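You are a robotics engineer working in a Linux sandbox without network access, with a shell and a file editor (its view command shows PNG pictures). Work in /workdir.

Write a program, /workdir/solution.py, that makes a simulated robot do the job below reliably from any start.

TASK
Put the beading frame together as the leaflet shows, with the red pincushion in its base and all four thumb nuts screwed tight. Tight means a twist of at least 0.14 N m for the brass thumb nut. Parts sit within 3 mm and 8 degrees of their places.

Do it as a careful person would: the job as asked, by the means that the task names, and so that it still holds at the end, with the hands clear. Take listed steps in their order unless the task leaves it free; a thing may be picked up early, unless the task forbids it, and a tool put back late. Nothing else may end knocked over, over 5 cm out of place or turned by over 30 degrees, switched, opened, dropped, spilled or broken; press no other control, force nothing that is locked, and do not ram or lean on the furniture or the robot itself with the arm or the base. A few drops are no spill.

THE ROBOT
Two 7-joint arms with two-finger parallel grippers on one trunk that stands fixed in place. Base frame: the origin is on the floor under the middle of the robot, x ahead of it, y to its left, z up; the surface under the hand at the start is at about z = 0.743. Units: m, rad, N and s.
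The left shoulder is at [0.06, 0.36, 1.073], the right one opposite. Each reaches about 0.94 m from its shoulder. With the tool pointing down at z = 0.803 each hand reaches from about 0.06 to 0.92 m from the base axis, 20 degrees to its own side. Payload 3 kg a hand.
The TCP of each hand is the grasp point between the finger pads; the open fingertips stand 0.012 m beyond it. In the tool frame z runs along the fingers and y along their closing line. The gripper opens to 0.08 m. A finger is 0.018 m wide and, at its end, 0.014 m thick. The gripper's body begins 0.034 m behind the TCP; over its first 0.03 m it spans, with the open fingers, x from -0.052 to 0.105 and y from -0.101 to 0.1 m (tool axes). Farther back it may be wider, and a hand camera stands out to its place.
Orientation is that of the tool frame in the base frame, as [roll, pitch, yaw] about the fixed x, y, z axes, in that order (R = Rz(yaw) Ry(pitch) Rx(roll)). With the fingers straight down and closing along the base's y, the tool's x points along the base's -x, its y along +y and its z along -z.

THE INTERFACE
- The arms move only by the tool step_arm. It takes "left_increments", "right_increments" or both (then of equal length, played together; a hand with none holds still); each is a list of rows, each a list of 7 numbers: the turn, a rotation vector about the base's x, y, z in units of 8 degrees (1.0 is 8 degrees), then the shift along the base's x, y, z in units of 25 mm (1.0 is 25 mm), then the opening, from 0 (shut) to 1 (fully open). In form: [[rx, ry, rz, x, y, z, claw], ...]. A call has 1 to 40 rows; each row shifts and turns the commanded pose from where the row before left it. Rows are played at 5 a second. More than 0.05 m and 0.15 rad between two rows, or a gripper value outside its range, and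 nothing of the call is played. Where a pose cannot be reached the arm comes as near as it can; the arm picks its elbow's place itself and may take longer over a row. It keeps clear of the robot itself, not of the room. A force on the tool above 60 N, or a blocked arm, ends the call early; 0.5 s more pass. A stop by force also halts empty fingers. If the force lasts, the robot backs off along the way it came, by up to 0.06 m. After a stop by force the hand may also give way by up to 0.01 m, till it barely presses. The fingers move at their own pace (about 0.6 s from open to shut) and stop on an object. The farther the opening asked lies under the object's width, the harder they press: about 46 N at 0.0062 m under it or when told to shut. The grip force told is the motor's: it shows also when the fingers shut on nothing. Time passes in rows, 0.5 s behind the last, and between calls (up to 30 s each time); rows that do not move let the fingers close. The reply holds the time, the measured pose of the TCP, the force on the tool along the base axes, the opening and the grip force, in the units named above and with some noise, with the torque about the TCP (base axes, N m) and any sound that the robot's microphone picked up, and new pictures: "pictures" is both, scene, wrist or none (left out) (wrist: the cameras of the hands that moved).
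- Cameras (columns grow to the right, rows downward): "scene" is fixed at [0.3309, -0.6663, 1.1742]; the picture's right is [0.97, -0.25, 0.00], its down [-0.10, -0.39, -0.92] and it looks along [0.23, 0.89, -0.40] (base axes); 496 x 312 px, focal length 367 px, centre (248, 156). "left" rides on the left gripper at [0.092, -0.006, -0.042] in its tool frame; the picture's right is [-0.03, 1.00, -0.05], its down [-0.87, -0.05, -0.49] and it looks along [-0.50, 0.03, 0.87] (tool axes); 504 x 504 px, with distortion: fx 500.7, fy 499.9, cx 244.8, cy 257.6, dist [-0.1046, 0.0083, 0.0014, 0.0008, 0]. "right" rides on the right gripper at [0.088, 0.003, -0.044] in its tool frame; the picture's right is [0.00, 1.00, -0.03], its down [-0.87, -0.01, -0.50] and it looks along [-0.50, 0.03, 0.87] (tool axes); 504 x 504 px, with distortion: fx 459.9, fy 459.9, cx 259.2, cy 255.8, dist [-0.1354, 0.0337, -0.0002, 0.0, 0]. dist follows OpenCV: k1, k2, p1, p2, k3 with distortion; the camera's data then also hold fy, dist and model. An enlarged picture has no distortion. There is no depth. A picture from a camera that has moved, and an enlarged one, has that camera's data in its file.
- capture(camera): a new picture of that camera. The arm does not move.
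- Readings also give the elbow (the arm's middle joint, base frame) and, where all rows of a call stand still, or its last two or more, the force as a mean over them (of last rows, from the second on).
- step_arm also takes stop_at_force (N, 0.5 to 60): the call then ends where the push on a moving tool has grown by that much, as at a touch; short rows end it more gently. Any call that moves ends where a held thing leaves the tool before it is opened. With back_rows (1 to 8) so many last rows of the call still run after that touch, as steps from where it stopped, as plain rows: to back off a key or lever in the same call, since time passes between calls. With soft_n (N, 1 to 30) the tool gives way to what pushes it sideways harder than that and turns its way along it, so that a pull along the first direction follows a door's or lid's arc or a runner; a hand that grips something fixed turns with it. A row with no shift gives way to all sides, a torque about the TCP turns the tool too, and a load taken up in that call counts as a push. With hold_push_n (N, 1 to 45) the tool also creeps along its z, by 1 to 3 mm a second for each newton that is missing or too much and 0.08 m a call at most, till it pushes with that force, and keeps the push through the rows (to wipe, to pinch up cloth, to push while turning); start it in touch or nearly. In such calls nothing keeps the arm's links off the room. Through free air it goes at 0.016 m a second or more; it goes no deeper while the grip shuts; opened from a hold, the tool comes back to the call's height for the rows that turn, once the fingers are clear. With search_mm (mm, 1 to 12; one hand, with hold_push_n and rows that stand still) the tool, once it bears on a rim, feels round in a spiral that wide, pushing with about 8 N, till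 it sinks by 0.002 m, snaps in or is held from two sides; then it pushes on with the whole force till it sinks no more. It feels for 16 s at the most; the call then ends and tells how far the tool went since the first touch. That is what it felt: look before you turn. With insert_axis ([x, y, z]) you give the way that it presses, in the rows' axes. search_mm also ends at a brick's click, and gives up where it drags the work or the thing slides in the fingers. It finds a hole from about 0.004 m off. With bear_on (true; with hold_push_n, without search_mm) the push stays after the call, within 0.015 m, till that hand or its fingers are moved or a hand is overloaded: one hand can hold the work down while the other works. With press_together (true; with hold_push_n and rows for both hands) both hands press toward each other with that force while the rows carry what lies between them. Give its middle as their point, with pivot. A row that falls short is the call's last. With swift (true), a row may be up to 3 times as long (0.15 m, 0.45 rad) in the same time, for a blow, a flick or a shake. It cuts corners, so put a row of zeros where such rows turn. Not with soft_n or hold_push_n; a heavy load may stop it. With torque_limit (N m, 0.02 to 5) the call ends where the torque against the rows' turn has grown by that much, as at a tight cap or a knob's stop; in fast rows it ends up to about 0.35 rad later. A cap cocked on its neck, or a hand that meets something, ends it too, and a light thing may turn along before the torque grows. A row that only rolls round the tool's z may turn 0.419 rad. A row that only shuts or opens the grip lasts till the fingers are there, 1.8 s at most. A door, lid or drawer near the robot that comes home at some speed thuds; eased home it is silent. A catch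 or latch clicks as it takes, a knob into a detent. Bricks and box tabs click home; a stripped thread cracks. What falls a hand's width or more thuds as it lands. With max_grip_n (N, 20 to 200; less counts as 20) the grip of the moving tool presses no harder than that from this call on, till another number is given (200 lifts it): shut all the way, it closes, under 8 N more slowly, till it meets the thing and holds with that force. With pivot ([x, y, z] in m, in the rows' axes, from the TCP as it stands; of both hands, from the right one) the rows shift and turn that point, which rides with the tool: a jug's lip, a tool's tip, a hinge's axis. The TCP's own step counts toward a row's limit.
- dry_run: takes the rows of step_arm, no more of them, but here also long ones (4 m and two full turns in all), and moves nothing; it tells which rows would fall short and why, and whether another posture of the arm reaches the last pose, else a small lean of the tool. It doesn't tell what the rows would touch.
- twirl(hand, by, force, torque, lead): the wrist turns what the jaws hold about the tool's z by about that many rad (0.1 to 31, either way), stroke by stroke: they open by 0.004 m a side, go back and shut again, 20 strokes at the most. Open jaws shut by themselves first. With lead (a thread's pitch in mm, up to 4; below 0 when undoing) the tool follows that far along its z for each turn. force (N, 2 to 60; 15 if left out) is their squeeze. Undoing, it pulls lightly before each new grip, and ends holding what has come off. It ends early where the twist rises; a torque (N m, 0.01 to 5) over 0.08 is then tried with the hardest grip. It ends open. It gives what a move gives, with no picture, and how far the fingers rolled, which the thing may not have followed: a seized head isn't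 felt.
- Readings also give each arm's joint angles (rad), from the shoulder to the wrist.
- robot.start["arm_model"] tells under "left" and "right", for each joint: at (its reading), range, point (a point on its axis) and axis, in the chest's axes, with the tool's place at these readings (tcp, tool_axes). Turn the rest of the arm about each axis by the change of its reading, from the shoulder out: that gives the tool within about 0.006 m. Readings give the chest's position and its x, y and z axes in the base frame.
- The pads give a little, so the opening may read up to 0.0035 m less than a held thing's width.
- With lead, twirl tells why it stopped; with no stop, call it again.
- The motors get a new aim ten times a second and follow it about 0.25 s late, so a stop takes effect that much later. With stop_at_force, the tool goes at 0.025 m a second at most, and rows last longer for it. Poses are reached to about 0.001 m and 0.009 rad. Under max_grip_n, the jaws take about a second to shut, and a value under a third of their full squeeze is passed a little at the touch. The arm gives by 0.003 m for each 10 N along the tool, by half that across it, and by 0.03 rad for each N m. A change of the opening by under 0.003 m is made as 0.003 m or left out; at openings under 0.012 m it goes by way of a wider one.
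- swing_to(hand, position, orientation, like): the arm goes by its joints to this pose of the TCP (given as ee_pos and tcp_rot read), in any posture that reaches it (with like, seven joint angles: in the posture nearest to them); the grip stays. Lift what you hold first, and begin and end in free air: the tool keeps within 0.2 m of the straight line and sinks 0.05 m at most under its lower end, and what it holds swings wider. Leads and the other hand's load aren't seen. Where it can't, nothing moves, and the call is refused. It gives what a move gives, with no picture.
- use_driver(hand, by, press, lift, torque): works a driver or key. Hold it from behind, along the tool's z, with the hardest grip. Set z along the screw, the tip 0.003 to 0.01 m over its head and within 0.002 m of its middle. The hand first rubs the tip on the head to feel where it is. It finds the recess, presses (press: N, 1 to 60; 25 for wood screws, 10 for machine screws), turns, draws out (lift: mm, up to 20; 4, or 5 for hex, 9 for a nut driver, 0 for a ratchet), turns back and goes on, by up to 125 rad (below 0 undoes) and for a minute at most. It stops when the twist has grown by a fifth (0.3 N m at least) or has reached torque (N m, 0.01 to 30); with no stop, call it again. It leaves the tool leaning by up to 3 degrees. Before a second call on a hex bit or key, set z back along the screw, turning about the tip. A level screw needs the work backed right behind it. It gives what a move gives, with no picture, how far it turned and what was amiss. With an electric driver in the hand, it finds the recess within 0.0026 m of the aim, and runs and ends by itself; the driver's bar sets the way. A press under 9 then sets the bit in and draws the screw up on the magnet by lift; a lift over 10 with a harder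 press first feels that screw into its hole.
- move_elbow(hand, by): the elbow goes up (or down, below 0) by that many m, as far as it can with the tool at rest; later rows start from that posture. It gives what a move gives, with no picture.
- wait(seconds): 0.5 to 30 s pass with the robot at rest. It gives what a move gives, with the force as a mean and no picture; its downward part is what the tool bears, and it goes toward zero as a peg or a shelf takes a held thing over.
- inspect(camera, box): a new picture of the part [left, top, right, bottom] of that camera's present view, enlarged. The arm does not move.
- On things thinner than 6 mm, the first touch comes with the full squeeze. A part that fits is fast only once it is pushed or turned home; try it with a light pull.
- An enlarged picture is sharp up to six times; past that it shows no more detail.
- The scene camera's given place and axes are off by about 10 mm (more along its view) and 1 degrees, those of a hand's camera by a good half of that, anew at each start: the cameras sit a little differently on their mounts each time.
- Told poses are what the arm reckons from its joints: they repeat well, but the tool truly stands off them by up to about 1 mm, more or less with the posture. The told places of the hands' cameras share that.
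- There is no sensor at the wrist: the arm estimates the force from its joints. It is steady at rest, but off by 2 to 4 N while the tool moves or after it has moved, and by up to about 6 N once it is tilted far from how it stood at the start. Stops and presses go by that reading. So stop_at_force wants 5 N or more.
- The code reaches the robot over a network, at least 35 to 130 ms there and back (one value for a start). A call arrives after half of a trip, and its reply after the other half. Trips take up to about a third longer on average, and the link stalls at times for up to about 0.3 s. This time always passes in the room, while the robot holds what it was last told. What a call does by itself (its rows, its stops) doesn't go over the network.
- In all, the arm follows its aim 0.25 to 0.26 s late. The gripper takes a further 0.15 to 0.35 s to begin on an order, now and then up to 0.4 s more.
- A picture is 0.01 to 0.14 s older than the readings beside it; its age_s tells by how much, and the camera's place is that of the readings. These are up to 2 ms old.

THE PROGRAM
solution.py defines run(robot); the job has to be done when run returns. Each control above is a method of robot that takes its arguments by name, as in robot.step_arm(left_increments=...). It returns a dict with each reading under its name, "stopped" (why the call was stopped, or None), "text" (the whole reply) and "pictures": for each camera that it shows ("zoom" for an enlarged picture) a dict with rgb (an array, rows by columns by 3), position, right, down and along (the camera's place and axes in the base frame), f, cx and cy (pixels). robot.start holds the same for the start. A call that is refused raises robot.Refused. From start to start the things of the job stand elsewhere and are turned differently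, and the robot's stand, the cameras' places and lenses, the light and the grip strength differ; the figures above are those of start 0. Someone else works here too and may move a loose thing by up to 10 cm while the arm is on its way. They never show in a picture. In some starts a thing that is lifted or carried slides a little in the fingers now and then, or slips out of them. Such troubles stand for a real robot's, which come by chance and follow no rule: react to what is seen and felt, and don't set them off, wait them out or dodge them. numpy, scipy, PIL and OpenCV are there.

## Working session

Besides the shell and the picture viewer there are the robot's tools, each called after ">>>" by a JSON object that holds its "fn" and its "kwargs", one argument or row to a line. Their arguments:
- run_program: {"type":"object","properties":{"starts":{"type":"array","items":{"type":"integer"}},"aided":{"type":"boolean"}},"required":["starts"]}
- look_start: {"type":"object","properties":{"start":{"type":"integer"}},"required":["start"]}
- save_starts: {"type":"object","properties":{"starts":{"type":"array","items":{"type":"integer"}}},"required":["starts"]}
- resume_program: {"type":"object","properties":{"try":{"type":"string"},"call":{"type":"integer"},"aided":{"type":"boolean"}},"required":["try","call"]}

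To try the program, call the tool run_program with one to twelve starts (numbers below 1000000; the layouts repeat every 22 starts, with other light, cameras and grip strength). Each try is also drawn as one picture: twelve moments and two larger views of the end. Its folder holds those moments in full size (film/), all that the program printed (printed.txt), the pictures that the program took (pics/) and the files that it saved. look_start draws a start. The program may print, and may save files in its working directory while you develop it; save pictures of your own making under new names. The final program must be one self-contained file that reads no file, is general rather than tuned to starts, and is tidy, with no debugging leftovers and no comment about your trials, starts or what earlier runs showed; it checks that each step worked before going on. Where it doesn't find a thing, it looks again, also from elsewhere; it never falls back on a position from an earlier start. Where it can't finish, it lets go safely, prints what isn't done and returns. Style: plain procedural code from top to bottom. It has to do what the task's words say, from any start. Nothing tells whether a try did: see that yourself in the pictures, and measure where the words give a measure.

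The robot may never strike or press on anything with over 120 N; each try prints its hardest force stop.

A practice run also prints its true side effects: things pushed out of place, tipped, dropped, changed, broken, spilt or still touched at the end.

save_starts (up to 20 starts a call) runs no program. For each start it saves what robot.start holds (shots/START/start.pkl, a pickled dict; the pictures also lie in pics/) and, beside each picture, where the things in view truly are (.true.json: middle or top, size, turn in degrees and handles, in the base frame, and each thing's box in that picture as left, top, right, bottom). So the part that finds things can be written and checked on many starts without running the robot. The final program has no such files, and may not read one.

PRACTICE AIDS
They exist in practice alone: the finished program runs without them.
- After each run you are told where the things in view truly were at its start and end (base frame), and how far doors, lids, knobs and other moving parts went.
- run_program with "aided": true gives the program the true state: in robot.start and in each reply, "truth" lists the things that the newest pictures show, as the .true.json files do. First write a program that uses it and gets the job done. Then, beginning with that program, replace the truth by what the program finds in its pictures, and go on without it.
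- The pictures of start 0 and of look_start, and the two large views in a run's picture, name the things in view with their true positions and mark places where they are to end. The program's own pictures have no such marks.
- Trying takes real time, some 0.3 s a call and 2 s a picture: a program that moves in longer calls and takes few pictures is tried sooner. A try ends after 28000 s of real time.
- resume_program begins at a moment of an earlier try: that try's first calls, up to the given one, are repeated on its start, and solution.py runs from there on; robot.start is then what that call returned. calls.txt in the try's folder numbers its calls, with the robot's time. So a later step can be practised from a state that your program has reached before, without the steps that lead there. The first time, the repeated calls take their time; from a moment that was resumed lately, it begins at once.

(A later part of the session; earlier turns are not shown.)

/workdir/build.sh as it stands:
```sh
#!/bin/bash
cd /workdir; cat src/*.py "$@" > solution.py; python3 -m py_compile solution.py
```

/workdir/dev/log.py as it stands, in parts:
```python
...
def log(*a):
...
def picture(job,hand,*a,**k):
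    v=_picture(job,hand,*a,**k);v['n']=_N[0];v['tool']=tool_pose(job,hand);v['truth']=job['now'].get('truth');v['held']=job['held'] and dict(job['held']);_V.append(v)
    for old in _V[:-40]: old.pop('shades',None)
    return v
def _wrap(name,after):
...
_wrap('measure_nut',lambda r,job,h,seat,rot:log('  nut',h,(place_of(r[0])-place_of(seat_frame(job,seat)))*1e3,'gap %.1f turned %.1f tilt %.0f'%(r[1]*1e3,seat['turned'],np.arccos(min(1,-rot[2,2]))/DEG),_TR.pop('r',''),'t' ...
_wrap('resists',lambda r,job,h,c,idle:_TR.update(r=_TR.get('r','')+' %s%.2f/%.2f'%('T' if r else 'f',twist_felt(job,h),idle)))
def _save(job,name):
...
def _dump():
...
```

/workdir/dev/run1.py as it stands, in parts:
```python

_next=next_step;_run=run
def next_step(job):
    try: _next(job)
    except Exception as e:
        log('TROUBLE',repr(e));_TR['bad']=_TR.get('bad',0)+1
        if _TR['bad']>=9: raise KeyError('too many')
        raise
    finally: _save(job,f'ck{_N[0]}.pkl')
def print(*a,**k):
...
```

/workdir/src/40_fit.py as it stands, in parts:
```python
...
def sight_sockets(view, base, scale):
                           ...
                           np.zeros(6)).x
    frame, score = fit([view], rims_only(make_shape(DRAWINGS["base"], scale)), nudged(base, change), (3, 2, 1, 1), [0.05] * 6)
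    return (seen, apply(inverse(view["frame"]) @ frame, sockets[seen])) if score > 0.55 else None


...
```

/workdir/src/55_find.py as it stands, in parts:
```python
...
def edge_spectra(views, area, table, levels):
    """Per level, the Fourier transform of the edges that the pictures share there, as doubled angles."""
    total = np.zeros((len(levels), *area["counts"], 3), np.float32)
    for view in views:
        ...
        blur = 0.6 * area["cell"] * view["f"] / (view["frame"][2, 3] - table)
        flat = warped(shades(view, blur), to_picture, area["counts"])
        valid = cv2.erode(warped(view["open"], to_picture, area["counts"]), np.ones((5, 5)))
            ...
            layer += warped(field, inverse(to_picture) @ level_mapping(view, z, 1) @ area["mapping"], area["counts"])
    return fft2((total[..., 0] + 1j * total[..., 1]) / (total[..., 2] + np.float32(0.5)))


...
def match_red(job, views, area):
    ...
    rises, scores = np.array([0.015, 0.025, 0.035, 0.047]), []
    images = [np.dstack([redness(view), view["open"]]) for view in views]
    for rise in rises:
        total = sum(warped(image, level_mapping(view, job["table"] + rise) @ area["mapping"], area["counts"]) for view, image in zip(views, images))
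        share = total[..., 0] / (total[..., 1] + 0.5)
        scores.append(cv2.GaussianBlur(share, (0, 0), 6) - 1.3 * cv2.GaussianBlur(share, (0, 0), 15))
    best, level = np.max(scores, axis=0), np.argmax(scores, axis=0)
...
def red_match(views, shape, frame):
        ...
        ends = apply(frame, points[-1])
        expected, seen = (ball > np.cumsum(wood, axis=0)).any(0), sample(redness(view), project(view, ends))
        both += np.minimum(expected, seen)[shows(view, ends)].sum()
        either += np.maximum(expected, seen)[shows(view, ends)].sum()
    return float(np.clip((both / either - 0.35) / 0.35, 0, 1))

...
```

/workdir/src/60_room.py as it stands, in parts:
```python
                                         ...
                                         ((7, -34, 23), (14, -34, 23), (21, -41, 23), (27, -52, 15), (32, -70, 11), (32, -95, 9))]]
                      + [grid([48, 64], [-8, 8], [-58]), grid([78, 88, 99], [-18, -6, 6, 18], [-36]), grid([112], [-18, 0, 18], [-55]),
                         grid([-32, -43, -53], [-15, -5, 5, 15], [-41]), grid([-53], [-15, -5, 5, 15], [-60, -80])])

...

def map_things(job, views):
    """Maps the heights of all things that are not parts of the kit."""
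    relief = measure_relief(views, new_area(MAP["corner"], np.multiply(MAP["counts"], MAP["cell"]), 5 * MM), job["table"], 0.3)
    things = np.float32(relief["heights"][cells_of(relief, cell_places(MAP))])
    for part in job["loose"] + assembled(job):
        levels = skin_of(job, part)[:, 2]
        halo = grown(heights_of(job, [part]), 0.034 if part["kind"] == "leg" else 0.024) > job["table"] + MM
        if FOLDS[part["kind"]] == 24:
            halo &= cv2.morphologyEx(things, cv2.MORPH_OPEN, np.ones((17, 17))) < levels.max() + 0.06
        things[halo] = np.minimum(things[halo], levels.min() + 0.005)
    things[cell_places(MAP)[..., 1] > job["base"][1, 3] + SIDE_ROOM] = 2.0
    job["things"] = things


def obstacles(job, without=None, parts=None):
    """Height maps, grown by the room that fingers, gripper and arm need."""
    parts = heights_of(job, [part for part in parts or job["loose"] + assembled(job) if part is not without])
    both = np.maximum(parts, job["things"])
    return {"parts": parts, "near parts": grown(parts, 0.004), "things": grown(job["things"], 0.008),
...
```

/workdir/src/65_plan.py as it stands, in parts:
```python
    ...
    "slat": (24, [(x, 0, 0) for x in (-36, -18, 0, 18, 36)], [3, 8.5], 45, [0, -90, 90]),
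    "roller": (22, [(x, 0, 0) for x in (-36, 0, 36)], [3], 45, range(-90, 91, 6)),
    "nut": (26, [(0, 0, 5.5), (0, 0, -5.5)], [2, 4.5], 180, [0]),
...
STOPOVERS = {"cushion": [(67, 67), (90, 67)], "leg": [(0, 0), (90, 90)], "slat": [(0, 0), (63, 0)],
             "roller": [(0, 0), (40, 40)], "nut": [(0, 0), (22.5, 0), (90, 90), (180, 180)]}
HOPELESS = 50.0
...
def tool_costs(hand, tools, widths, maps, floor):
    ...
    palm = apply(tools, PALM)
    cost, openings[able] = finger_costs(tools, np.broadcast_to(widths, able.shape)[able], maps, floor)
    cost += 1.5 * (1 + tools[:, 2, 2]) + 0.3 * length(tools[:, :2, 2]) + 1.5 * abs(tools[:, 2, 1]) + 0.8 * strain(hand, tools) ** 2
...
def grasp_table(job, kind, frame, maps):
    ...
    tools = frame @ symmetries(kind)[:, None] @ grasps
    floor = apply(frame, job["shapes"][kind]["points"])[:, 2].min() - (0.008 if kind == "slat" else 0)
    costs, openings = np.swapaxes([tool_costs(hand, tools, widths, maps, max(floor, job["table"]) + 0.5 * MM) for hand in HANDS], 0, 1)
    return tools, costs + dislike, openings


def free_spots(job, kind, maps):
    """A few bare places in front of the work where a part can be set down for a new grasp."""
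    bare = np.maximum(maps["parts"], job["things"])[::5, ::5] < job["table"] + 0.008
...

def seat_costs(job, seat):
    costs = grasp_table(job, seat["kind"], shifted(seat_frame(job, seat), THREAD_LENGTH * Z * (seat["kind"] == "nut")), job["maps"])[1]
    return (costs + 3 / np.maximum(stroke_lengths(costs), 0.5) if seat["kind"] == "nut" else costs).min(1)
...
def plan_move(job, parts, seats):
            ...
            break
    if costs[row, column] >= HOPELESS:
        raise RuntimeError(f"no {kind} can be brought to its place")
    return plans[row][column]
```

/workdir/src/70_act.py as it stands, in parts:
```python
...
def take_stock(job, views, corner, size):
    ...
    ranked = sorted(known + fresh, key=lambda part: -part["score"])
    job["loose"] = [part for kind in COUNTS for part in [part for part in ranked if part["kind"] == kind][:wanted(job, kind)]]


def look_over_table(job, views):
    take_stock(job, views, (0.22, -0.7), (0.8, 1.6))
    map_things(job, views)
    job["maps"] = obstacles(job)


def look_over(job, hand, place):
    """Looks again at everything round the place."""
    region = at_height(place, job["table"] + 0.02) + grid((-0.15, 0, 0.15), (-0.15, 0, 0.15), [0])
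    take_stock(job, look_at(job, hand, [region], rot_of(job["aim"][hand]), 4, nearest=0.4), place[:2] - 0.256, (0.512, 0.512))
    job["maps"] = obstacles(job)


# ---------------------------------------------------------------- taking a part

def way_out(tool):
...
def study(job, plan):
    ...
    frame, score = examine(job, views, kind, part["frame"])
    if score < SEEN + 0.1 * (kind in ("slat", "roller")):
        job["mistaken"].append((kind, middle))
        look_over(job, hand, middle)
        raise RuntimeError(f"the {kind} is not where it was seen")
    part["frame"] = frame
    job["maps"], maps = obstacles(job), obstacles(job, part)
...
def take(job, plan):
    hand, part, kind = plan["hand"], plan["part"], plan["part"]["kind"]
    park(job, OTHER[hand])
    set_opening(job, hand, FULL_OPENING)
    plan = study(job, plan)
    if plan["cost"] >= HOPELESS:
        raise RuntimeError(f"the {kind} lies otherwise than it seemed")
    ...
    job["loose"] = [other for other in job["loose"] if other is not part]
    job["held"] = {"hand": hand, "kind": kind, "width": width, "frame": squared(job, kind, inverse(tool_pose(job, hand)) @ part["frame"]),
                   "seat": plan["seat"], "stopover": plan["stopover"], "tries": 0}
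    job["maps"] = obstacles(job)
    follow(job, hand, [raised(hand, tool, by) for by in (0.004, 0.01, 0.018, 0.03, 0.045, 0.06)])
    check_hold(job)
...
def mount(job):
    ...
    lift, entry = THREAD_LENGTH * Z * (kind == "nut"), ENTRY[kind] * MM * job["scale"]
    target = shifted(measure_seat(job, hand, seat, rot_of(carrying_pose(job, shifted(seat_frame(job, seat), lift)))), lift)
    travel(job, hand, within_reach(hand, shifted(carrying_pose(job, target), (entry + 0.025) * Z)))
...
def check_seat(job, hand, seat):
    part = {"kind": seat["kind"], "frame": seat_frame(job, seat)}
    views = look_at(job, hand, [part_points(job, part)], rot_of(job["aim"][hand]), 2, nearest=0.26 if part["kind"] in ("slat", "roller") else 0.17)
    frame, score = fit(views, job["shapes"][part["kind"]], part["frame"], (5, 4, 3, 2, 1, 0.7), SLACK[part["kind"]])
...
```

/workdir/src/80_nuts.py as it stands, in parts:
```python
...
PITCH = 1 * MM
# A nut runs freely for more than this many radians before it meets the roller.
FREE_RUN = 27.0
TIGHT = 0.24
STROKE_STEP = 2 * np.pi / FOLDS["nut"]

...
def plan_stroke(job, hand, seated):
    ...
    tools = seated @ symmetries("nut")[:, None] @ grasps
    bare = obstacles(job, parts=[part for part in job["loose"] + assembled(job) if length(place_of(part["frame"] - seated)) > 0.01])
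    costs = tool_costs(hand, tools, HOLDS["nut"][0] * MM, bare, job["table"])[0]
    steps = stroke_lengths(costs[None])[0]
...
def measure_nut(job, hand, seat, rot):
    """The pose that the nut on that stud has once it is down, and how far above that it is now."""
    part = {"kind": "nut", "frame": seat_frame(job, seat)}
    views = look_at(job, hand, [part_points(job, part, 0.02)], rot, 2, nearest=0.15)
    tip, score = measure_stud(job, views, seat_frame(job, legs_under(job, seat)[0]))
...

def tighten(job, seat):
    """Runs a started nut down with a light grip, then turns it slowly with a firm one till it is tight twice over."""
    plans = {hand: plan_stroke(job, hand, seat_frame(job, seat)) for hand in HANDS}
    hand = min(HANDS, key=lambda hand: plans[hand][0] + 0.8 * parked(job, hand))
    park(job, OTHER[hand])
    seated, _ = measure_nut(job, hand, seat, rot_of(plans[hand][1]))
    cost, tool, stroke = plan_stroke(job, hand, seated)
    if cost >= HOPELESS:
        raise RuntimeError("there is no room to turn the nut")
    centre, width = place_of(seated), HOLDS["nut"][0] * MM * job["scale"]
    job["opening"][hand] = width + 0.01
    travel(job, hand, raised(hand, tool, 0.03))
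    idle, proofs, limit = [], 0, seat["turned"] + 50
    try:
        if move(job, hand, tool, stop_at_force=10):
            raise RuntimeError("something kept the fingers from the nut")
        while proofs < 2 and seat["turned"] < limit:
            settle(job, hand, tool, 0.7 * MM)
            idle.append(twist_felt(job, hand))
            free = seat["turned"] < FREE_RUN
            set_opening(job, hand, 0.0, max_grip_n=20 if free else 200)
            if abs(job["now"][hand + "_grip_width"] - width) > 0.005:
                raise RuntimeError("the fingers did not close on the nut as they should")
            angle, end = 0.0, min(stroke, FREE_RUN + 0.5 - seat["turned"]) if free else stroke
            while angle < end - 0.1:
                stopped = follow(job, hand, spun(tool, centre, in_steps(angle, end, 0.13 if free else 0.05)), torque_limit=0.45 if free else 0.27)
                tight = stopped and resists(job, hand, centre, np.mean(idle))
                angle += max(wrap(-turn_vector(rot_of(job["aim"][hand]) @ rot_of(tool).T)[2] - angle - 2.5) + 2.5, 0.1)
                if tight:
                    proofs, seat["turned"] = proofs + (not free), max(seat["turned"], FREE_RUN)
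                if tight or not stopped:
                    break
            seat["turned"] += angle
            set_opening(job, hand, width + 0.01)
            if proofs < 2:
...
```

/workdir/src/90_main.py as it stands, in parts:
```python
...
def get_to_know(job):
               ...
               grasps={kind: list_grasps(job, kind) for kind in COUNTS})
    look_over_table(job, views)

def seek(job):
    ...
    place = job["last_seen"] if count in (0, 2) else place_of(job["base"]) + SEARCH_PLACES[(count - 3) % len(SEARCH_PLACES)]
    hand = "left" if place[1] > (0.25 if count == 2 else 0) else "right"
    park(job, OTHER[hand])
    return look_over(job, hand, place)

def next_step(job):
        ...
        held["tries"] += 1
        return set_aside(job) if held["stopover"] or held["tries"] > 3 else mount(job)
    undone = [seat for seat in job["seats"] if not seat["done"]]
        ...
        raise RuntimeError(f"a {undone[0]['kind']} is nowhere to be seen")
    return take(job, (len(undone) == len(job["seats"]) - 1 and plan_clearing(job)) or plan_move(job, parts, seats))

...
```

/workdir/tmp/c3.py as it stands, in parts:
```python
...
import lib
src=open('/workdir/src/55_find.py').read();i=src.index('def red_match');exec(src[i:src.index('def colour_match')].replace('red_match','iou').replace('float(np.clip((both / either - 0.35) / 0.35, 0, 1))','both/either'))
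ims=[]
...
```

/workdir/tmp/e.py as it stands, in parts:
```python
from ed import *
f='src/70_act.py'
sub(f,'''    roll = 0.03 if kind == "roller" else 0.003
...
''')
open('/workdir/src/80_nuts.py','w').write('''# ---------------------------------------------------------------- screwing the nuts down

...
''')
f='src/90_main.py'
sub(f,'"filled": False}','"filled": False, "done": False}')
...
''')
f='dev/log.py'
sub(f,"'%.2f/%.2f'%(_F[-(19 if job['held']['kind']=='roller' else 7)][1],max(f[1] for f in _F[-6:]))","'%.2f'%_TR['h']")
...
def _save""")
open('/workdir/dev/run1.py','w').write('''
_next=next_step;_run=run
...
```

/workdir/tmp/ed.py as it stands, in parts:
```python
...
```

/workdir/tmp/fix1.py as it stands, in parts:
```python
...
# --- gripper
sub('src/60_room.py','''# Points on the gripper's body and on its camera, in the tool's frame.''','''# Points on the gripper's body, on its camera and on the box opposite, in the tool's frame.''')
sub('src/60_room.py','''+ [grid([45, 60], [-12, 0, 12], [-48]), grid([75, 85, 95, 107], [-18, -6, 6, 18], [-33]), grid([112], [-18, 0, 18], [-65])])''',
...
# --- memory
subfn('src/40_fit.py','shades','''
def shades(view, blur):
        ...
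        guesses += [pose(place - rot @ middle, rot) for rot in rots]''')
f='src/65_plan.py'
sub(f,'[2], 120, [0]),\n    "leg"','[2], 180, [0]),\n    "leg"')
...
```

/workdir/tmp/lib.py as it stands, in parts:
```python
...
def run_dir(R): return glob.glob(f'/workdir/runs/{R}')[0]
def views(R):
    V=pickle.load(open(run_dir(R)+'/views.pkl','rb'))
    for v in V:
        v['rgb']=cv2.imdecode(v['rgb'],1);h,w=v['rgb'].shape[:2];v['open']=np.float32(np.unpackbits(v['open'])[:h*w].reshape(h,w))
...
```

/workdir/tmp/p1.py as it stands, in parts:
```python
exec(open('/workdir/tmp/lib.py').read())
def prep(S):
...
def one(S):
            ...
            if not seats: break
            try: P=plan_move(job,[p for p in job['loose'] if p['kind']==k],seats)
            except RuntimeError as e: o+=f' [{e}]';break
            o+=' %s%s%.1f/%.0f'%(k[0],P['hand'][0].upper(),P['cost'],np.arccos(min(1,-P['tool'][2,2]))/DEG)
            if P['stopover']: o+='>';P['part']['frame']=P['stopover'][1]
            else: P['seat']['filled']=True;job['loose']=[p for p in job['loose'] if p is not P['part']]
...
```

```bash
cd /workdir/tmp && cat > fix3.py <<'E'
from ed import *
f='src/55_find.py'
sub(f,'''        expected, seen = (ball > np.cumsum(wood, axis=0)).any(0), sample(redness(view), project(view, ends))
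        both += np.minimum(expected, seen)[shows(view, ends)].sum()
        either += np.maximum(expected, seen)[shows(view, ends)].sum()
''','''        expected, seen = (ball > np.cumsum(wood, axis=0)).any(0), sample(redness(view), project(view, ends)) > 0.5
        covered = 0.35 * (ball.any(0) & ~expected & ~seen)
        both += ((expected & seen) + covered)[shows(view, ends)].sum()
        either += ((expected | seen) + covered)[shows(view, ends)].sum()
''')
# --- things map
f='src/60_room.py'
subfn(f,'map_things','''
def map_things(job, views):
    """Maps the heights of all things that are not parts of the kit."""
    relief = measure_relief(views, new_area(MAP["corner"], np.multiply(MAP["counts"], MAP["cell"]), 5 * MM), job["table"], 0.3)
    job["things"] = np.float32(relief["heights"][cells_of(relief, cell_places(MAP))])
    job["things"][cell_places(MAP)[..., 1] > job["base"][1, 3] + SIDE_ROOM] = 2.0
    for part in assembled(job):
        unmap(job, part)


def unmap(job, part):
    """Takes a part of the kit out of the map of the other things."""
    things, levels = job["things"], skin_of(job, part)[:, 2]
    halo = grown(heights_of(job, [part]), 0.034 if part["kind"] == "leg" else 0.024) > job["table"] + MM
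    if FOLDS[part["kind"]] == 24:
        halo &= cv2.morphologyEx(things, cv2.MORPH_OPEN, np.ones((17, 17))) < levels.max() + 0.06
    things[halo] = np.minimum(things[halo], levels.min() + 0.005)
''')
f='src/70_act.py'
sub(f,'''[:wanted(job, kind)]]
''','''[:wanted(job, kind)]]
    for part in job["loose"]:
        unmap(job, part)
    job["maps"] = obstacles(job)
''')
subfn(f,'look_over_table','''
def look_over_table(job, views):
    map_things(job, views)
    take_stock(job, views, (0.22, -0.7), (0.8, 1.6))
''')
sub(f,'''(0.512, 0.512))
    job["maps"] = obstacles(job)
''','''(0.512, 0.512))
''')
sub(f,'''    if score < SEEN + 0.1 * (kind in ("slat", "roller")):
        job["mistaken"].append((kind, middle))
        look_over(job, hand, middle)
        raise RuntimeError(f"the {kind} is not where it was seen")
''','''    if score < SEEN + 0.1 * (kind in ("slat", "roller")):
        doubt(job, hand, part, "is not where it was seen")
''')
sub(f,'''# ---------------------------------------------------------------- taking a part
''','''def doubt(job, hand, part, why):
    """Looks again round a part that is not as it seemed. A sighting that misleads twice is ignored from then on."""
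    job["mistaken"].append((part["kind"], middle_of(job, part)))
    look_over(job, hand, middle_of(job, part))
    raise RuntimeError(f"the {part['kind']} {why}")


# ---------------------------------------------------------------- taking a part
''')
sub(f,'''    hand, part, kind = plan["hand"], plan["part"], plan["part"]["kind"]
    park(job, OTHER[hand])
''','''    hand, part, kind = plan["hand"], plan["part"], plan["part"]["kind"]
    if plan["cost"] >= HOPELESS:
        doubt(job, HANDS[int(part["frame"][1, 3] < 0)], part, "cannot be brought to its place")
    park(job, OTHER[hand])
''')
sub(f,'''    """Looks again at everything round the place."""
''','''    """Looks again at everything round the place."""
    park(job, OTHER[hand])
''')
sub('src/65_plan.py','''    if costs[row, column] >= HOPELESS:
        raise RuntimeError(f"no {kind} can be brought to its place")
''','')
f='src/90_main.py'
sub(f,'''    hand = "left" if place[1] > (0.25 if count == 2 else 0) else "right"
    park(job, OTHER[hand])
    return look_over(job, hand, place)''','''    return look_over(job, "left" if place[1] > (0.25 if count == 2 else 0) else "right", place)''')
sub(f,'''        return set_aside(job) if held["stopover"] or held["tries"] > 3 else mount(job)''','''        fits = not held["stopover"] and carrying_poses(job, entry_frame(job, held["seat"]))[1].min() < HOPELESS
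        return mount(job) if fits and held["tries"] <= 3 else set_aside(job)''')
f='src/65_plan.py'
sub(f,'''def seat_costs(job, seat):
    costs = grasp_table(job, seat["kind"], shifted(seat_frame(job, seat), THREAD_LENGTH * Z * (seat["kind"] == "nut")), job["maps"])[1]''','''def entry_frame(job, seat):
    """Where a part is let go: in its seat or, for a nut, at the start of the thread."""
    return shifted(seat_frame(job, seat), THREAD_LENGTH * Z * (seat["kind"] == "nut"))


def seat_costs(job, seat):
    costs = grasp_table(job, seat["kind"], entry_frame(job, seat), job["maps"])[1]''')
sub('src/70_act.py','carrying_pose(job, shifted(seat_frame(job, seat), lift))','carrying_pose(job, entry_frame(job, seat))')
# --- nuts
f='src/80_nuts.py'
sub(f,'''# A nut runs freely for more than this many radians before it meets the roller.
FREE_RUN = 27.0
TIGHT = 0.24
''','''# A nut runs freely for more than this many radians before it meets the roller.
FREE_RUN = 27.0
TIGHT = 0.14
''')
subfn(f,'twist_felt','')
subfn(f,'resists','''
def make_stroke(job, hand, tool, centre, stroke, step):
    """Grips the nut, turns it and lets go. Gives the angle, and the twist that the fingers were relieved of."""
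    opening, width = job["opening"][hand], HOLDS["nut"][0] * MM * job["scale"]
    settle(job, hand, tool, 0.7 * MM)
    try:
        set_opening(job, hand, 0.0, max_grip_n=200)
        if abs(job["now"][hand + "_grip_width"] - width) > 0.005:
            raise RuntimeError("the fingers did not close on the nut as they should")
        follow(job, hand, spun(tool, centre, in_steps(0, stroke, step)), torque_limit=0.45)
        twist = job["now"][hand + "_torque"][2]
    finally:
        set_opening(job, hand, opening)
    angle = wrap(-turn_vector(rot_of(job["aim"][hand]) @ rot_of(tool).T)[2] - 2.5) + 2.5
    return angle, twist - job["now"][hand + "_torque"][2]


def is_tight(twists):
    """Whether the nut has stood well over the twist asked for twice, or that twist on average four times running."""
    return (len(twists) >= 2 and min(twists[-2:]) > 1.5 * TIGHT
            or len(twists) >= 4 and np.mean(twists[-4:]) > 1.1 * TIGHT and min(twists[-4:]) > 0.6 * TIGHT)
''')
subfn(f,'tighten','''
def tighten(job, seat):
    """Runs a started nut down in long strokes, then turns it in slow ones till it is tight."""
    plans = {hand: plan_stroke(job, hand, seat_frame(job, seat)) for hand in HANDS}
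    hand = min(HANDS, key=lambda hand: plans[hand][0] + 0.8 * parked(job, hand))
    park(job, OTHER[hand])
    seated, _ = measure_nut(job, hand, seat, rot_of(plans[hand][1]))
    cost, tool, stroke = plan_stroke(job, hand, seated)
    if cost >= HOPELESS:
        raise RuntimeError("there is no room to turn the nut")
    job["opening"][hand] = HOLDS["nut"][0] * MM * job["scale"] + 0.01
    travel(job, hand, raised(hand, tool, 0.03))
    centre, quick = place_of(seated), 0.38 if tool[2, 2] < -0.9999 else 0.135
    twists, angle, limit = [], 0.0, max(seat["turned"], FREE_RUN) + 24
    try:
        if move(job, hand, tool, stop_at_force=10):
            raise RuntimeError("something kept the fingers from the nut")
        while not is_tight(twists) and seat["turned"] < limit:
            if angle:
                follow(job, hand, spun(tool, centre, in_steps(angle, 0, quick)), exact=False)
            resisting = bool(twists) and twists[-1] > 0.8 * TIGHT
            angle, twist = make_stroke(job, hand, tool, centre, min(stroke, 1.2) if resisting else stroke,
                                       0.07 if resisting else quick if seat["turned"] < FREE_RUN else 0.135)
            twists.append(twist)
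            seat["turned"] += max(angle, 0.5)
    finally:
        move(job, hand, raised(hand, job["aim"][hand], 0.05), exact=False)
    gap = measure_nut(job, hand, seat, rot_of(job["aim"][hand]))[1]
    if not is_tight(twists) and gap > THREAD_LENGTH * 0.7:
        give_up_seat(job, seat)
    if not is_tight(twists) or gap > 0.002:
        raise RuntimeError("the nut is not down and tight")
    seat["done"] = True
''')
f='dev/log.py'
sub(f,'''v['held']=job['held'] and dict(job['held']);_V.append(v)
    for old in _V[:-40]: old.pop('shades',None)
''','''v['held']=job['held'] and dict(job['held'])
    pickle.dump({k:(cv2.imencode('.png',x)[1] if k=='rgb' else np.packbits(x>0) if k=='open' else x) for k,x in v.items()},_V);_V.flush()
''')
sub(f,"_V=[];","_V=open('views.seq','wb');")
sub(f,"""_wrap('resists',lambda r,job,h,c,idle:_TR.update(r=_TR.get('r','')+' %s%.2f/%.2f'%('T' if r else 'f',twist_felt(job,h),idle)))""","""_wrap('make_stroke',lambda r,*a:_TR.update(r=_TR.get('r','')+' %.1f:%.0f'%(r[0],r[1]*100)))""")
subfn(f,'_dump','')
sub('dev/run1.py','    _dump()\n',"    import resource;log('peak MB',resource.getrusage(resource.RUSAGE_SELF).ru_maxrss//1024,'cpu %.0f'%_t.process_time())\n")
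sub('tmp/lib.py',"""    V=pickle.load(open(run_dir(R)+'/views.pkl','rb'))
""","""    V=[]
    if os.path.exists(run_dir(R)+'/views.pkl'): V=pickle.load(open(run_dir(R)+'/views.pkl','rb'))
    else:
        F=open(run_dir(R)+'/views.seq','rb')
        while F.peek(1): V.append(pickle.load(F))
    V=[v for v in V if a<=v['n']<=b]
""")
sub('tmp/lib.py',"def views(R):","def views(R,a=0,b=1e9):")
E
python3 fix3.py; python3 c3.py | cut -c1-90| head -14; cd ..; python3 tmp/p1.py 0 2 4 5 6 7 9 10 15 18 20 21
```

```text
1 4 1.1s 1 0.63 iou0.78 t180 e0.2
1 11 5.9s 10 0.53 iou0.64 t180 e0.3 | 0.23 iou0.57 t67 e721.1 | 0.15 iou0.00 t67 e628.7
6 4 1.4s 2 0.50 iou0.75 t66 e0.7 | 0.00 iou0.00 t0 e228.0
6 9 2.4s 2 0.58 iou0.74 t68 e1.2 | 0.00 iou0.15 t66 e331.6
6 4 1.1s 1 0.51 iou0.74 t66 e1.0
8 4 1.1s 1 0.49 iou0.69 t64 e1.0
8 8 2.6s 2 0.51 iou0.66 t64 e2.9 | 0.00 iou0.14 t65 e504.3
15 4 1.2s 1 0.49 iou0.81 t65 e2.8
15 12 7.3s 12 0.58 iou0.77 t67 e3.2 | 0.16 iou0.48 t66 e762.5 | 0.12 iou0.52 t0 e776.6
15 4 1.1s 1 0.49 iou0.76 t65 e0.7
21 14 5.1s 7 0.65 iou0.75 t0 e0.2 | 0.32 iou0.59 t67 e597.3 | 0.06 iou0.49 t0 e430.8
5 14 4.1s 5 0.62 iou0.80 t0 e1.2 | 0.05 iou0.00 t67 e409.5 | 0.01 iou0.36 t66 e449.8
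2 14 3.5s 2 0.59 iou0.75 t0 e1.1 | 0.00 iou0.13 t67 e354.8
7 14 2.9s 2 0.45 iou0.66 t0 e2.2 | 0.00 iou0.13 t67 e208.3
0: cR0.7/8 lL0.6/0 lR0.6/0 lL0.6/0 lR0.6/0 sL0.5/8 sL0.9/8 rL0.4/8 rL0.4/8 nR0.3/0 nL0.3/0 nR0.5/8 nL0.5/8 13s
2: cR0.4/15 lR0.8/0 lL0.9/30 lR0.8/0 lR0.8/0 sL0.8/8 sR1.3/15 rL0.5/8 rL0.4/8 nR0.3/0 nL0.4/0 nR0.4/0 nR0.5/8 11s
4: cR0.3/8 lR0.7/7 lL2.2/22 lR0.7/7 lR0.6/0 sL0.7/8 sR4.0/45 rL0.3/0 rL5.2/8> rR2.3/15 nR0.3/0 nR0.6/8 nR0.6/7 nR2.8/30 11s
5: cL0.6/23 lR0.9/15 lL0.9/15 lR0.8/0 lR0.8/0 sL0.3/0 sL0.4/0 rL0.2/0 rL0.3/1 nL0.3/0 nL0.4/0 nR0.4/0 nR0.6/8 12s
6: cR0.3/8 lR0.9/1 lL0.9/15 lR0.8/0 lR0.8/0 sL0.6/8 sL0.4/8 rL0.5/7 rL0.4/8 nR0.3/0 nL0.4/0 nR0.5/8 nR2.3/10 10s
7: (clear sl 5.4) cR1.2/23 lR1.8/22 lR2.3/45 lR7.3/15> lL4.0/30 lR0.8/14 sR1.0/8 sL8.4/8> sL1.4/8 rL2.2/0 rL53.7/1 nR0.5/8 nL0.5/8 nR1.6/7 nR7.8/23> nL3.3/30 31s
9: cL1.1/23 lL0.7/1 lL0.6/1 lL0.6/1 lL0.7/7 sL1.0/8 sL1.2/8 rL0.5/15 rL0.4/8 nL0.3/0 nL0.3/0 nL0.5/8 nL1.2/23 10s
10: (clear nl 3.5) cL0.3/8 lR0.9/15 lL0.9/15 lR0.8/0 lL1.6/37 sL0.4/13 sL0.5/8 rL0.9/8 rL0.5/15 nL0.5/8 nL0.5/8 nR0.6/8 nR1.4/1 20s
15: cL0.4/15 lL0.6/0 lL0.6/0 lR0.6/0 lL0.7/7 sL0.8/8 sL0.5/8 rL0.4/8 rL0.4/8 nR0.5/8 nL0.5/8 nL0.9/15 nL1.8/35 11s
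18: cL0.3/8 lR0.8/15 lL1.0/30 lR1.0/8 lR0.7/7 sL0.3/1 sL3.3/1 rL0.3/0 rL0.3/0 nL0.3/0 nR0.4/0 nR0.5/0 nR0.8/8 10s
20: cL0.2/0 lR1.4/15 lL1.0/30 lR0.8/0 lR1.4/8 sL0.3/1 sL0.3/2 rL0.4/3 rL0.6/15 nR0.5/8 nL0.5/8 nR1.0/15 nR2.8/38 8s
21: cL0.2/0 lL0.8/15 lL1.0/30 lR0.7/8 lR0.7/7 sL0.3/1 sL0.4/1 rL0.6/0 rL0.3/0 nR0.3/0 nL0.4/0 nL0.4/0 nL50.3/180 21s
```

```bash
cd /workdir/tmp && cat > fix4.py <<'E'
from ed import *
sub('src/60_room.py','grid([48, 64], [-8, 8], [-58]), grid([78, 88, 99], [-18, -6, 6, 18], [-36]), grid([112], [-18, 0, 18], [-55]),','grid([x], [-17, -6, 6, 17], [z]) for x, z in ((50, -68), (72, -53), (83, -47), (94, -41), (102, -52), (109, -63))]')
sub('src/60_room.py','                         grid([-32, -43, -53]','                      + [grid([-32, -43, -53]')
sub('src/65_plan.py','(22.5, 0), (90, 90), (180, 180)]','(22.5, 0), (90, 90), (105, 90), (180, 180)]')
E
python3 fix4.py; cd ..; python3 tmp/p1.py 21 7; cat > tmp/p7.py <<'E'
exec(open('/workdir/tmp/p1.py').read().split("def one")[0])
D,job=prep(7);print(place_of(job['base']),turn_vector(rot_of(job['base']))/DEG,job['scale'])
for s in job['seats']: s['filled']=s['kind'] in('cushion','leg','slat')
job['loose']=[p for p in job['loose'] if p['kind'] in('roller','nut')];job['maps']=obstacles(job)
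for s in job['seats'][7:]:
    f=seat_frame(job,s);print(s['kind'],place_of(f))
    if s['kind']=='roller':
        for h in HANDS:
          for x in (-36,-50,-62,36,50,62):
            o=[]
            for roll in (0,10,20,30):
                best=min([abs(p) for p in range(-60,61,2) for sg in(-1,1) for k in(0,1) if strain(h,f@pose([x*MM,0,.003],turn(sg*roll*DEG*X)@turn(p*DEG*Y)@turn(k*np.pi*Z)@DOWN))<1]+[99]);o.append(best)
            print('  ',h,x,o,end='')
          print()
for p in job['loose'][:2]: print(place_of(p['frame']),p['frame'][:3,0],p['frame'][:3,2])
E
python3 tmp/p7.py
```

```text
21: cL0.2/0 lL0.8/15 lL1.0/30 lR0.7/8 lR0.7/7 sL0.3/1 sL0.4/1 rL0.6/0 rL0.3/0 nR0.3/0 nL0.4/0 nL0.4/0 nR6.5/30> nL1.9/30 24s
7: (clear sl 5.4) cR1.2/23 lR1.8/22 lR2.3/45 lR7.3/15> lL4.0/30 lR0.8/14 sR1.0/8 sL8.4/8> sL1.4/8 rL2.2/0 rL53.7/1 nR0.5/8 nL0.5/8 nR1.5/7 nR7.4/23> nL3.3/30 37s

[0.819 0.021 0.76 ] [  -0.       0.    -102.964] 0.9733766933765414
roller [0.758 0.035 0.834]
   left -36 [0, 0, 0, 8]   left -50 [0, 0, 0, 10]   left -62 [0, 0, 0, 10]   left 36 [0, 0, 0, 4]   left 50 [0, 0, 0, 4]   left 62 [0, 0, 0, 2]
   right -36 [14, 4, 0, 0]   right -50 [18, 8, 0, 0]   right -62 [22, 12, 2, 0]   right 36 [0, 0, 0, 0]   right 50 [0, 0, 0, 0]   right 62 [0, 0, 0, 0]
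roller [0.881 0.007 0.834]
   left -36 [99, 99, 99, 99]   left -50 [99, 99, 99, 99]   left -62 [99, 99, 99, 99]   left 36 [99, 99, 99, 99]   left 50 [99, 99, 99, 99]   left 62 [99, 99, 99, 99]
   right -36 [99, 99, 99, 99]   right -50 [99, 99, 99, 99]   right -62 [99, 99, 99, 99]   right 36 [99, 99, 22, 8]   right 50 [99, 40, 14, 2]   right 62 [99, 28, 10, 0]
nut [0.778 0.125 0.847]
nut [0.902 0.097 0.847]
nut [ 0.737 -0.055  0.847]
nut [ 0.86  -0.083  0.847]
[0.837 0.304 0.766] [-0.969  0.246  0.002] [0.003 0.001 1.   ]
[0.84  0.364 0.766] [-0.979  0.202  0.003] [0.005 0.009 1.   ]
```

```bash
cd /workdir; cat > tmp/p7.py <<'E'
exec(open('/workdir/tmp/p1.py').read().split("def one")[0])
HOLDS['roller']=(22,[(x,0,0) for x in (-54,-36,0,36,54)],[3],45,range(-90,91,6))
D,job=prep(7)
for s in job['seats']: s['filled']=s['kind'] in('cushion','leg','slat')
job['loose']=[p for p in job['loose'] if p['kind'] in('roller','nut')];job['maps']=M=obstacles(job)
s=max(job['seats'][7:9],key=lambda s:seat_frame(job,s)[0,3])
T,C,_=grasp_table(job,'roller',seat_frame(job,s),M);G=job['grasps']['roller'][0]
def desc(g): return 'x%.0f roll%.0f lean%.0f'%(g[0,3]*1e3,np.arctan2(g[2,1],g[1,1])/DEG,np.arcsin(g[0,2])/DEG)
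ok=np.argwhere((strain('right',T)<1)&(T[...,2,2]<-.7))
o=[]
for c,g in ok:
    t=T[c,g];P=apply(t,PALM);o.append((-t[2,2],desc(G[g]),'cost %.1f strain %.2f parts %.0f things %.0f arm %.0f'%(C[1,c,g],strain('right',t),room_under(P,M['near parts']).min()*1e3,room_under(P,M['things']).min()*1e3,room_under(arm_points('right',t),M['arm']).min()*1e3),arm_points('right',t)[room_under(arm_points('right',t),M['arm']).argmin()]))
for x in sorted(o,key=lambda x:-x[0])[:12:2]: print(*x[1:])
print(C.min((1,2)))
for p in job['loose'][:2]:
    c=grasp_table(job,'roller',p['frame'],obstacles(job,p))[1].min(1);print(c.min(1),(c+C.min(1)).min())
for d,r,pu,ta in list_stopovers(job,'roller',M)[:12]: print(place_of(d),round(d[2,2],2),pu.min(1),(ta+C.min(1)).min().round(1))
cv2.imwrite('/workdir/tmp/o.png',heat(np.maximum(M['parts'],job['things'])-job['table'])[::-1,::-1])
E
python3 tmp/p7.py
```

```text
x-53 roll-18 lean15 cost 51.2 strain 0.99 parts 6 things 95 arm 74 [ 0.819 -0.071  0.965]
x-53 roll-24 lean15 cost 51.2 strain 0.77 parts -5 things 84 arm 69 [ 0.806 -0.068  0.96 ]
x54 roll18 lean-22 cost 51.2 strain 0.85 parts 3 things 91 arm 68 [ 0.817 -0.089  0.959]
x-53 roll-30 lean0 cost 51.2 strain 1.00 parts 4 things 77 arm 74 [ 0.799 -0.028  0.958]
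x-35 roll-30 lean7 cost 50.8 strain 0.97 parts 16 things 75 arm 73 [ 0.8   -0.03   0.957]
x54 roll24 lean-23 cost 51.2 strain 0.65 parts -8 things 81 arm 63 [ 0.804 -0.086  0.955]
[50.12 50.12]
[ 1.534 50.12 ] 52.0482408797673
[ 3.541 50.12 ] 53.66115238967116
[ 0.52  -0.01   0.746] 1.0 [2.672 2.672] 50.3
[ 0.52  -0.01   0.746] 1.0 [2.715 2.672] 50.3
[ 0.52  -0.01   0.746] 1.0 [2.672 2.672] 50.3
[ 0.52  -0.01   0.746] 1.0 [2.672 2.748] 50.3
[ 0.52  -0.01   0.746] 0.77 [2.727 2.727] 50.3
[ 0.52  -0.01   0.746] 0.77 [2.805 2.727] 50.3
[ 0.52  -0.01   0.746] 0.77 [2.727 2.737] 50.3
[ 0.52  -0.01   0.746] 0.77 [2.727 2.811] 50.3
[ 0.52  -0.01   0.746] 0.77 [2.727 2.727] 50.3
[ 0.52  -0.01   0.746] 0.77 [2.717 2.727] 50.3
[ 0.52  -0.01   0.746] 0.77 [2.727 2.727] 50.3
[ 0.52  -0.01   0.746] 0.77 [2.727 2.736] 50.3
```

```bash
cd /workdir/tmp; cat > c4.py <<'E'
from lib import *
import re
ims=[]
for S in (5,9):
    n=[int(l.split()[0]) for l in open(run_dir(f'017_start{S}')+'/log.txt') if 'TAKE roller' in l][1]
    V=views(f'017_start{S}',n-8,n)
    ims+=[cv2.resize(bgr(v),(400,400)) for v in V.values()][-3:]
mont(ims,3,'/workdir/tmp/o.png',1)
E
python3 c4.py
```

```text
(no output)
```

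View /workdir/tmp/o.png

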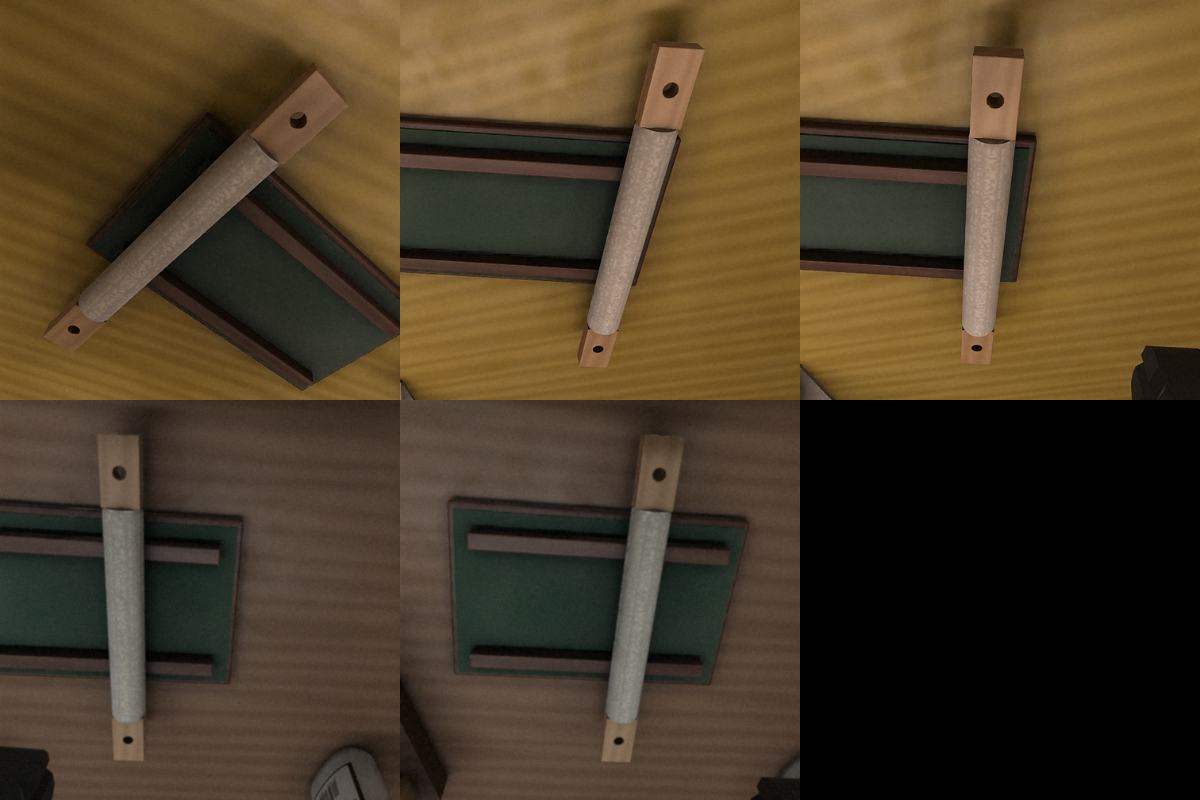

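```bash
cd /workdir/tmp && cat > fix5.py <<'E'
from ed import *
f='src/65_plan.py'
sub(f,'(22, [(x, 0, 0) for x in (-36, 0, 36)], [3], 45, range(-90, 91, 6))','(22, [(x, 0, 0) for x in (-52, -30, 0, 30, 52)], [3], 45, np.arange(-90, 91, 7.5))')
sub(f,'''    floor = apply(frame, job["shapes"][kind]["points"])[:, 2].min() - (0.008 if kind == "slat" else 0)
    costs, openings = np.swapaxes([tool_costs(hand, tools, widths, maps, max(floor, job["table"]) + 0.5 * MM) for hand in HANDS], 0, 1)
''','''    floor = apply(frame, job["shapes"][kind]["points"])[:, 2].min()
    if kind in ("slat", "roller"):
        # There is room under these on the legs, and between the rails of their tray.
        floor = floor - (0.03 if floor > job["table"] + 0.07 else 0.008 * (abs(grasps[:, 0, 3]) < 0.024))
    floor = np.maximum(floor, job["table"]) + 0.5 * MM
    costs, openings = np.swapaxes([tool_costs(hand, tools, widths, maps, floor) for hand in HANDS], 0, 1)
''')
sub(f,'''    cost, openings[able] = finger_costs(tools, np.broadcast_to(widths, able.shape)[able], maps, floor)''','''    widths, floor = (np.broadcast_to(values, able.shape)[able] for values in (widths, floor))
    cost, openings[able] = finger_costs(tools, widths, maps, floor)''')
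f='src/60_room.py'
subfn(f,'assembled','''
def seated_part(job, seat):
    return {"kind": seat["kind"], "frame": seat_frame(job, seat), "seat": seat}


def assembled(job):
    """The base and the parts that are in their seats."""
    return [{"kind": "base", "frame": job["base"]}] + [seated_part(job, seat) for seat in job["seats"] if seat["filled"]]


def same_part(one, two):
    return one["kind"] == two["kind"] and length(place_of(one["frame"]) - place_of(two["frame"])) < 0.008
''')
sub(f,'if part is not without])','if not (without and same_part(part, without))])')
f='src/80_nuts.py'
sub(f,'''    bare = obstacles(job, parts=[part for part in job["loose"] + assembled(job) if length(place_of(part["frame"] - seated)) > 0.01])
    costs = tool_costs(hand, tools, HOLDS["nut"][0] * MM, bare, job["table"])[0]''','''    costs = tool_costs(hand, tools, HOLDS["nut"][0] * MM, obstacles(job, {"kind": "nut", "frame": seated}), job["table"])[0]''')
sub(f,'''    part = {"kind": "nut", "frame": seat_frame(job, seat)}
    views = look_at(job, hand, [part_points(job, part, 0.02)]''','''    views = look_at(job, hand, [part_points(job, seated_part(job, seat), 0.02)]''')
f='src/70_act.py'
sub(f,'''    part = {"kind": seat["kind"], "frame": seat_frame(job, seat)}
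''','''    part = seated_part(job, seat)
''')
sub(f,'''    job["held"] = {"hand": hand''','''    part.get("seat", {}).update(filled=False, done=False)
    job["held"] = {"hand": hand''')
sub(f,'''[raised(hand, tool, by) for by in (0.004, 0.01, 0.018, 0.03, 0.045, 0.06)]''','''within_reach(hand, shifted(tool, np.outer((0.004, 0.01, 0.018, 0.03, 0.045, 0.06), Z)))''')
sub('src/90_main.py','''    return take(job, (len(undone) == len(job["seats"]) - 1 and plan_clearing(job)) or plan_move(job, parts, seats))''','''    return take(job, (len(undone) == len(job["seats"]) - 1 and plan_clearing(job)) or plan_next(job, parts, seats))''')
open('/workdir/src/65_plan.py','a').write('''

def plan_next(job, parts, seats):
    """The next move. A roller seat that is too far is reached by taking a seated roller anew, with a slanted hand."""
    plan = plan_move(job, parts, seats)
    seated = [part for part in assembled(job) if part["kind"] == seats[0]["kind"] == "roller"]
    if plan["cost"] >= HOPELESS and seated:
        return min(plan, plan_move(job, seated, seats), key=lambda option: min(option["cost"], HOPELESS))
    return plan
''')
sub('tmp/p1.py','P=plan_move(','P=plan_next(')
sub('tmp/p1.py',"            if P['stopover']: o","            P['part'].get('seat',{}).update(filled=False)\n            if P['stopover']: o")
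E
python3 fix5.py; cd ..; python3 tmp/p1.py 0 4 7 18 20 21
```

```text
0: cR0.4/0 lL0.6/0 lR0.6/0 lL0.6/0 lR0.6/0 sL0.5/8 sL0.9/8 rL0.4/8 rL0.4/8 nR0.3/0 nL0.3/0 nR0.5/8 nL0.5/8 14s
4: cR0.3/8 lR0.7/7 lL2.2/22 lR0.7/7 lR0.6/0 sL1.2/23 sL0.7/8 rL2.1/21 rL0.3/0 nR0.3/0 nR0.6/8 nR0.7/8 nR2.8/30 9s
7: (clear sl 5.4) cR1.2/23 lR1.8/22 lR2.3/45 lR7.3/15> lL4.0/30 lR0.8/14 sR1.0/8 sL8.4/8> sL1.4/8 rL2.2/7 rR5.2/27 rL3.7/8 nR0.5/8 nL0.5/8 nR1.5/7 nR7.4/23> nL3.3/30 43s
18: cL0.3/8 lR0.8/15 lL1.0/30 lR1.0/8 lR0.7/7 sL0.3/1 sL3.3/1 rL0.3/0 rL0.3/0 nL0.3/0 nR0.4/0 nR0.5/0 nR0.8/8 11s
20: cL0.2/0 lR1.4/15 lL1.0/30 lR0.8/0 lR1.4/8 sL0.3/1 sL0.3/2 rL0.8/15 rL0.4/3 nR0.5/8 nL0.5/8 nR1.0/15 nR2.8/38 8s
21: cL0.2/0 lL0.8/15 lL1.0/30 lR0.7/8 lR0.7/7 sL0.3/1 sL0.4/1 rL0.6/0 rL0.3/0 nR0.3/0 nL0.4/0 nL0.4/0 nR6.5/30> nL1.9/30 26s
```

```bash
cd /workdir/tmp && cat > fix6.py <<'E'
from ed import *
sub('src/40_fit.py','fit([view], rims_only(make_shape','fit([dict(view)], rims_only(make_shape')
f='src/55_find.py'
sub(f,'''    return fft2((total[..., 0] + 1j * total[..., 1]) / (total[..., 2] + np.float32(0.5)))''','''    for index, layer in enumerate(total):
        total[index] = fft2((layer[..., 0] + 1j * layer[..., 1]) / (layer[..., 2] + np.float32(0.5)))
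    return total''')
sub(f,'''np.zeros((len(levels), *area["counts"], 3), np.float32)''','''[np.zeros((*area["counts"], 3), np.float32) for _ in levels]''')
sub(f,'warped(shades(view, blur), to_picture','warped(shades(dict(view), blur), to_picture')
sub(f,'''    images = [np.dstack([redness(view), view["open"]]) for view in views]
    for rise in rises:
        total = sum(warped(image, level_mapping(view, job["table"] + rise) @ area["mapping"], area["counts"]) for view, image in zip(views, images))
''','''    for rise in rises:
        total = sum(warped(np.dstack([redness(view), view["open"]]), level_mapping(view, job["table"] + rise) @ area["mapping"], area["counts"])
                    for view in views)
''')
E
python3 fix6.py; sed -i 's/^for k in/for k in () and /' m1.py; python3 m1.py; cd ..; ./build.sh dev/log.py dev/run1.py
```

```text
import 93 93 1s
load 169 169 1s
29 (504, 504, 3) (504, 504, 3)
cal 227 194 2s
map 276 202 10s
stock 295 295 39s
[1, 1, 1, 1, 1, 1, 1, 1, 1, 2, 1, 0, 0, 0, 0, 0, 0, 0, 0, 0, 0, 0, 0, 0, 0, 0, 0, 0, 0]
del 295 295 39s
```

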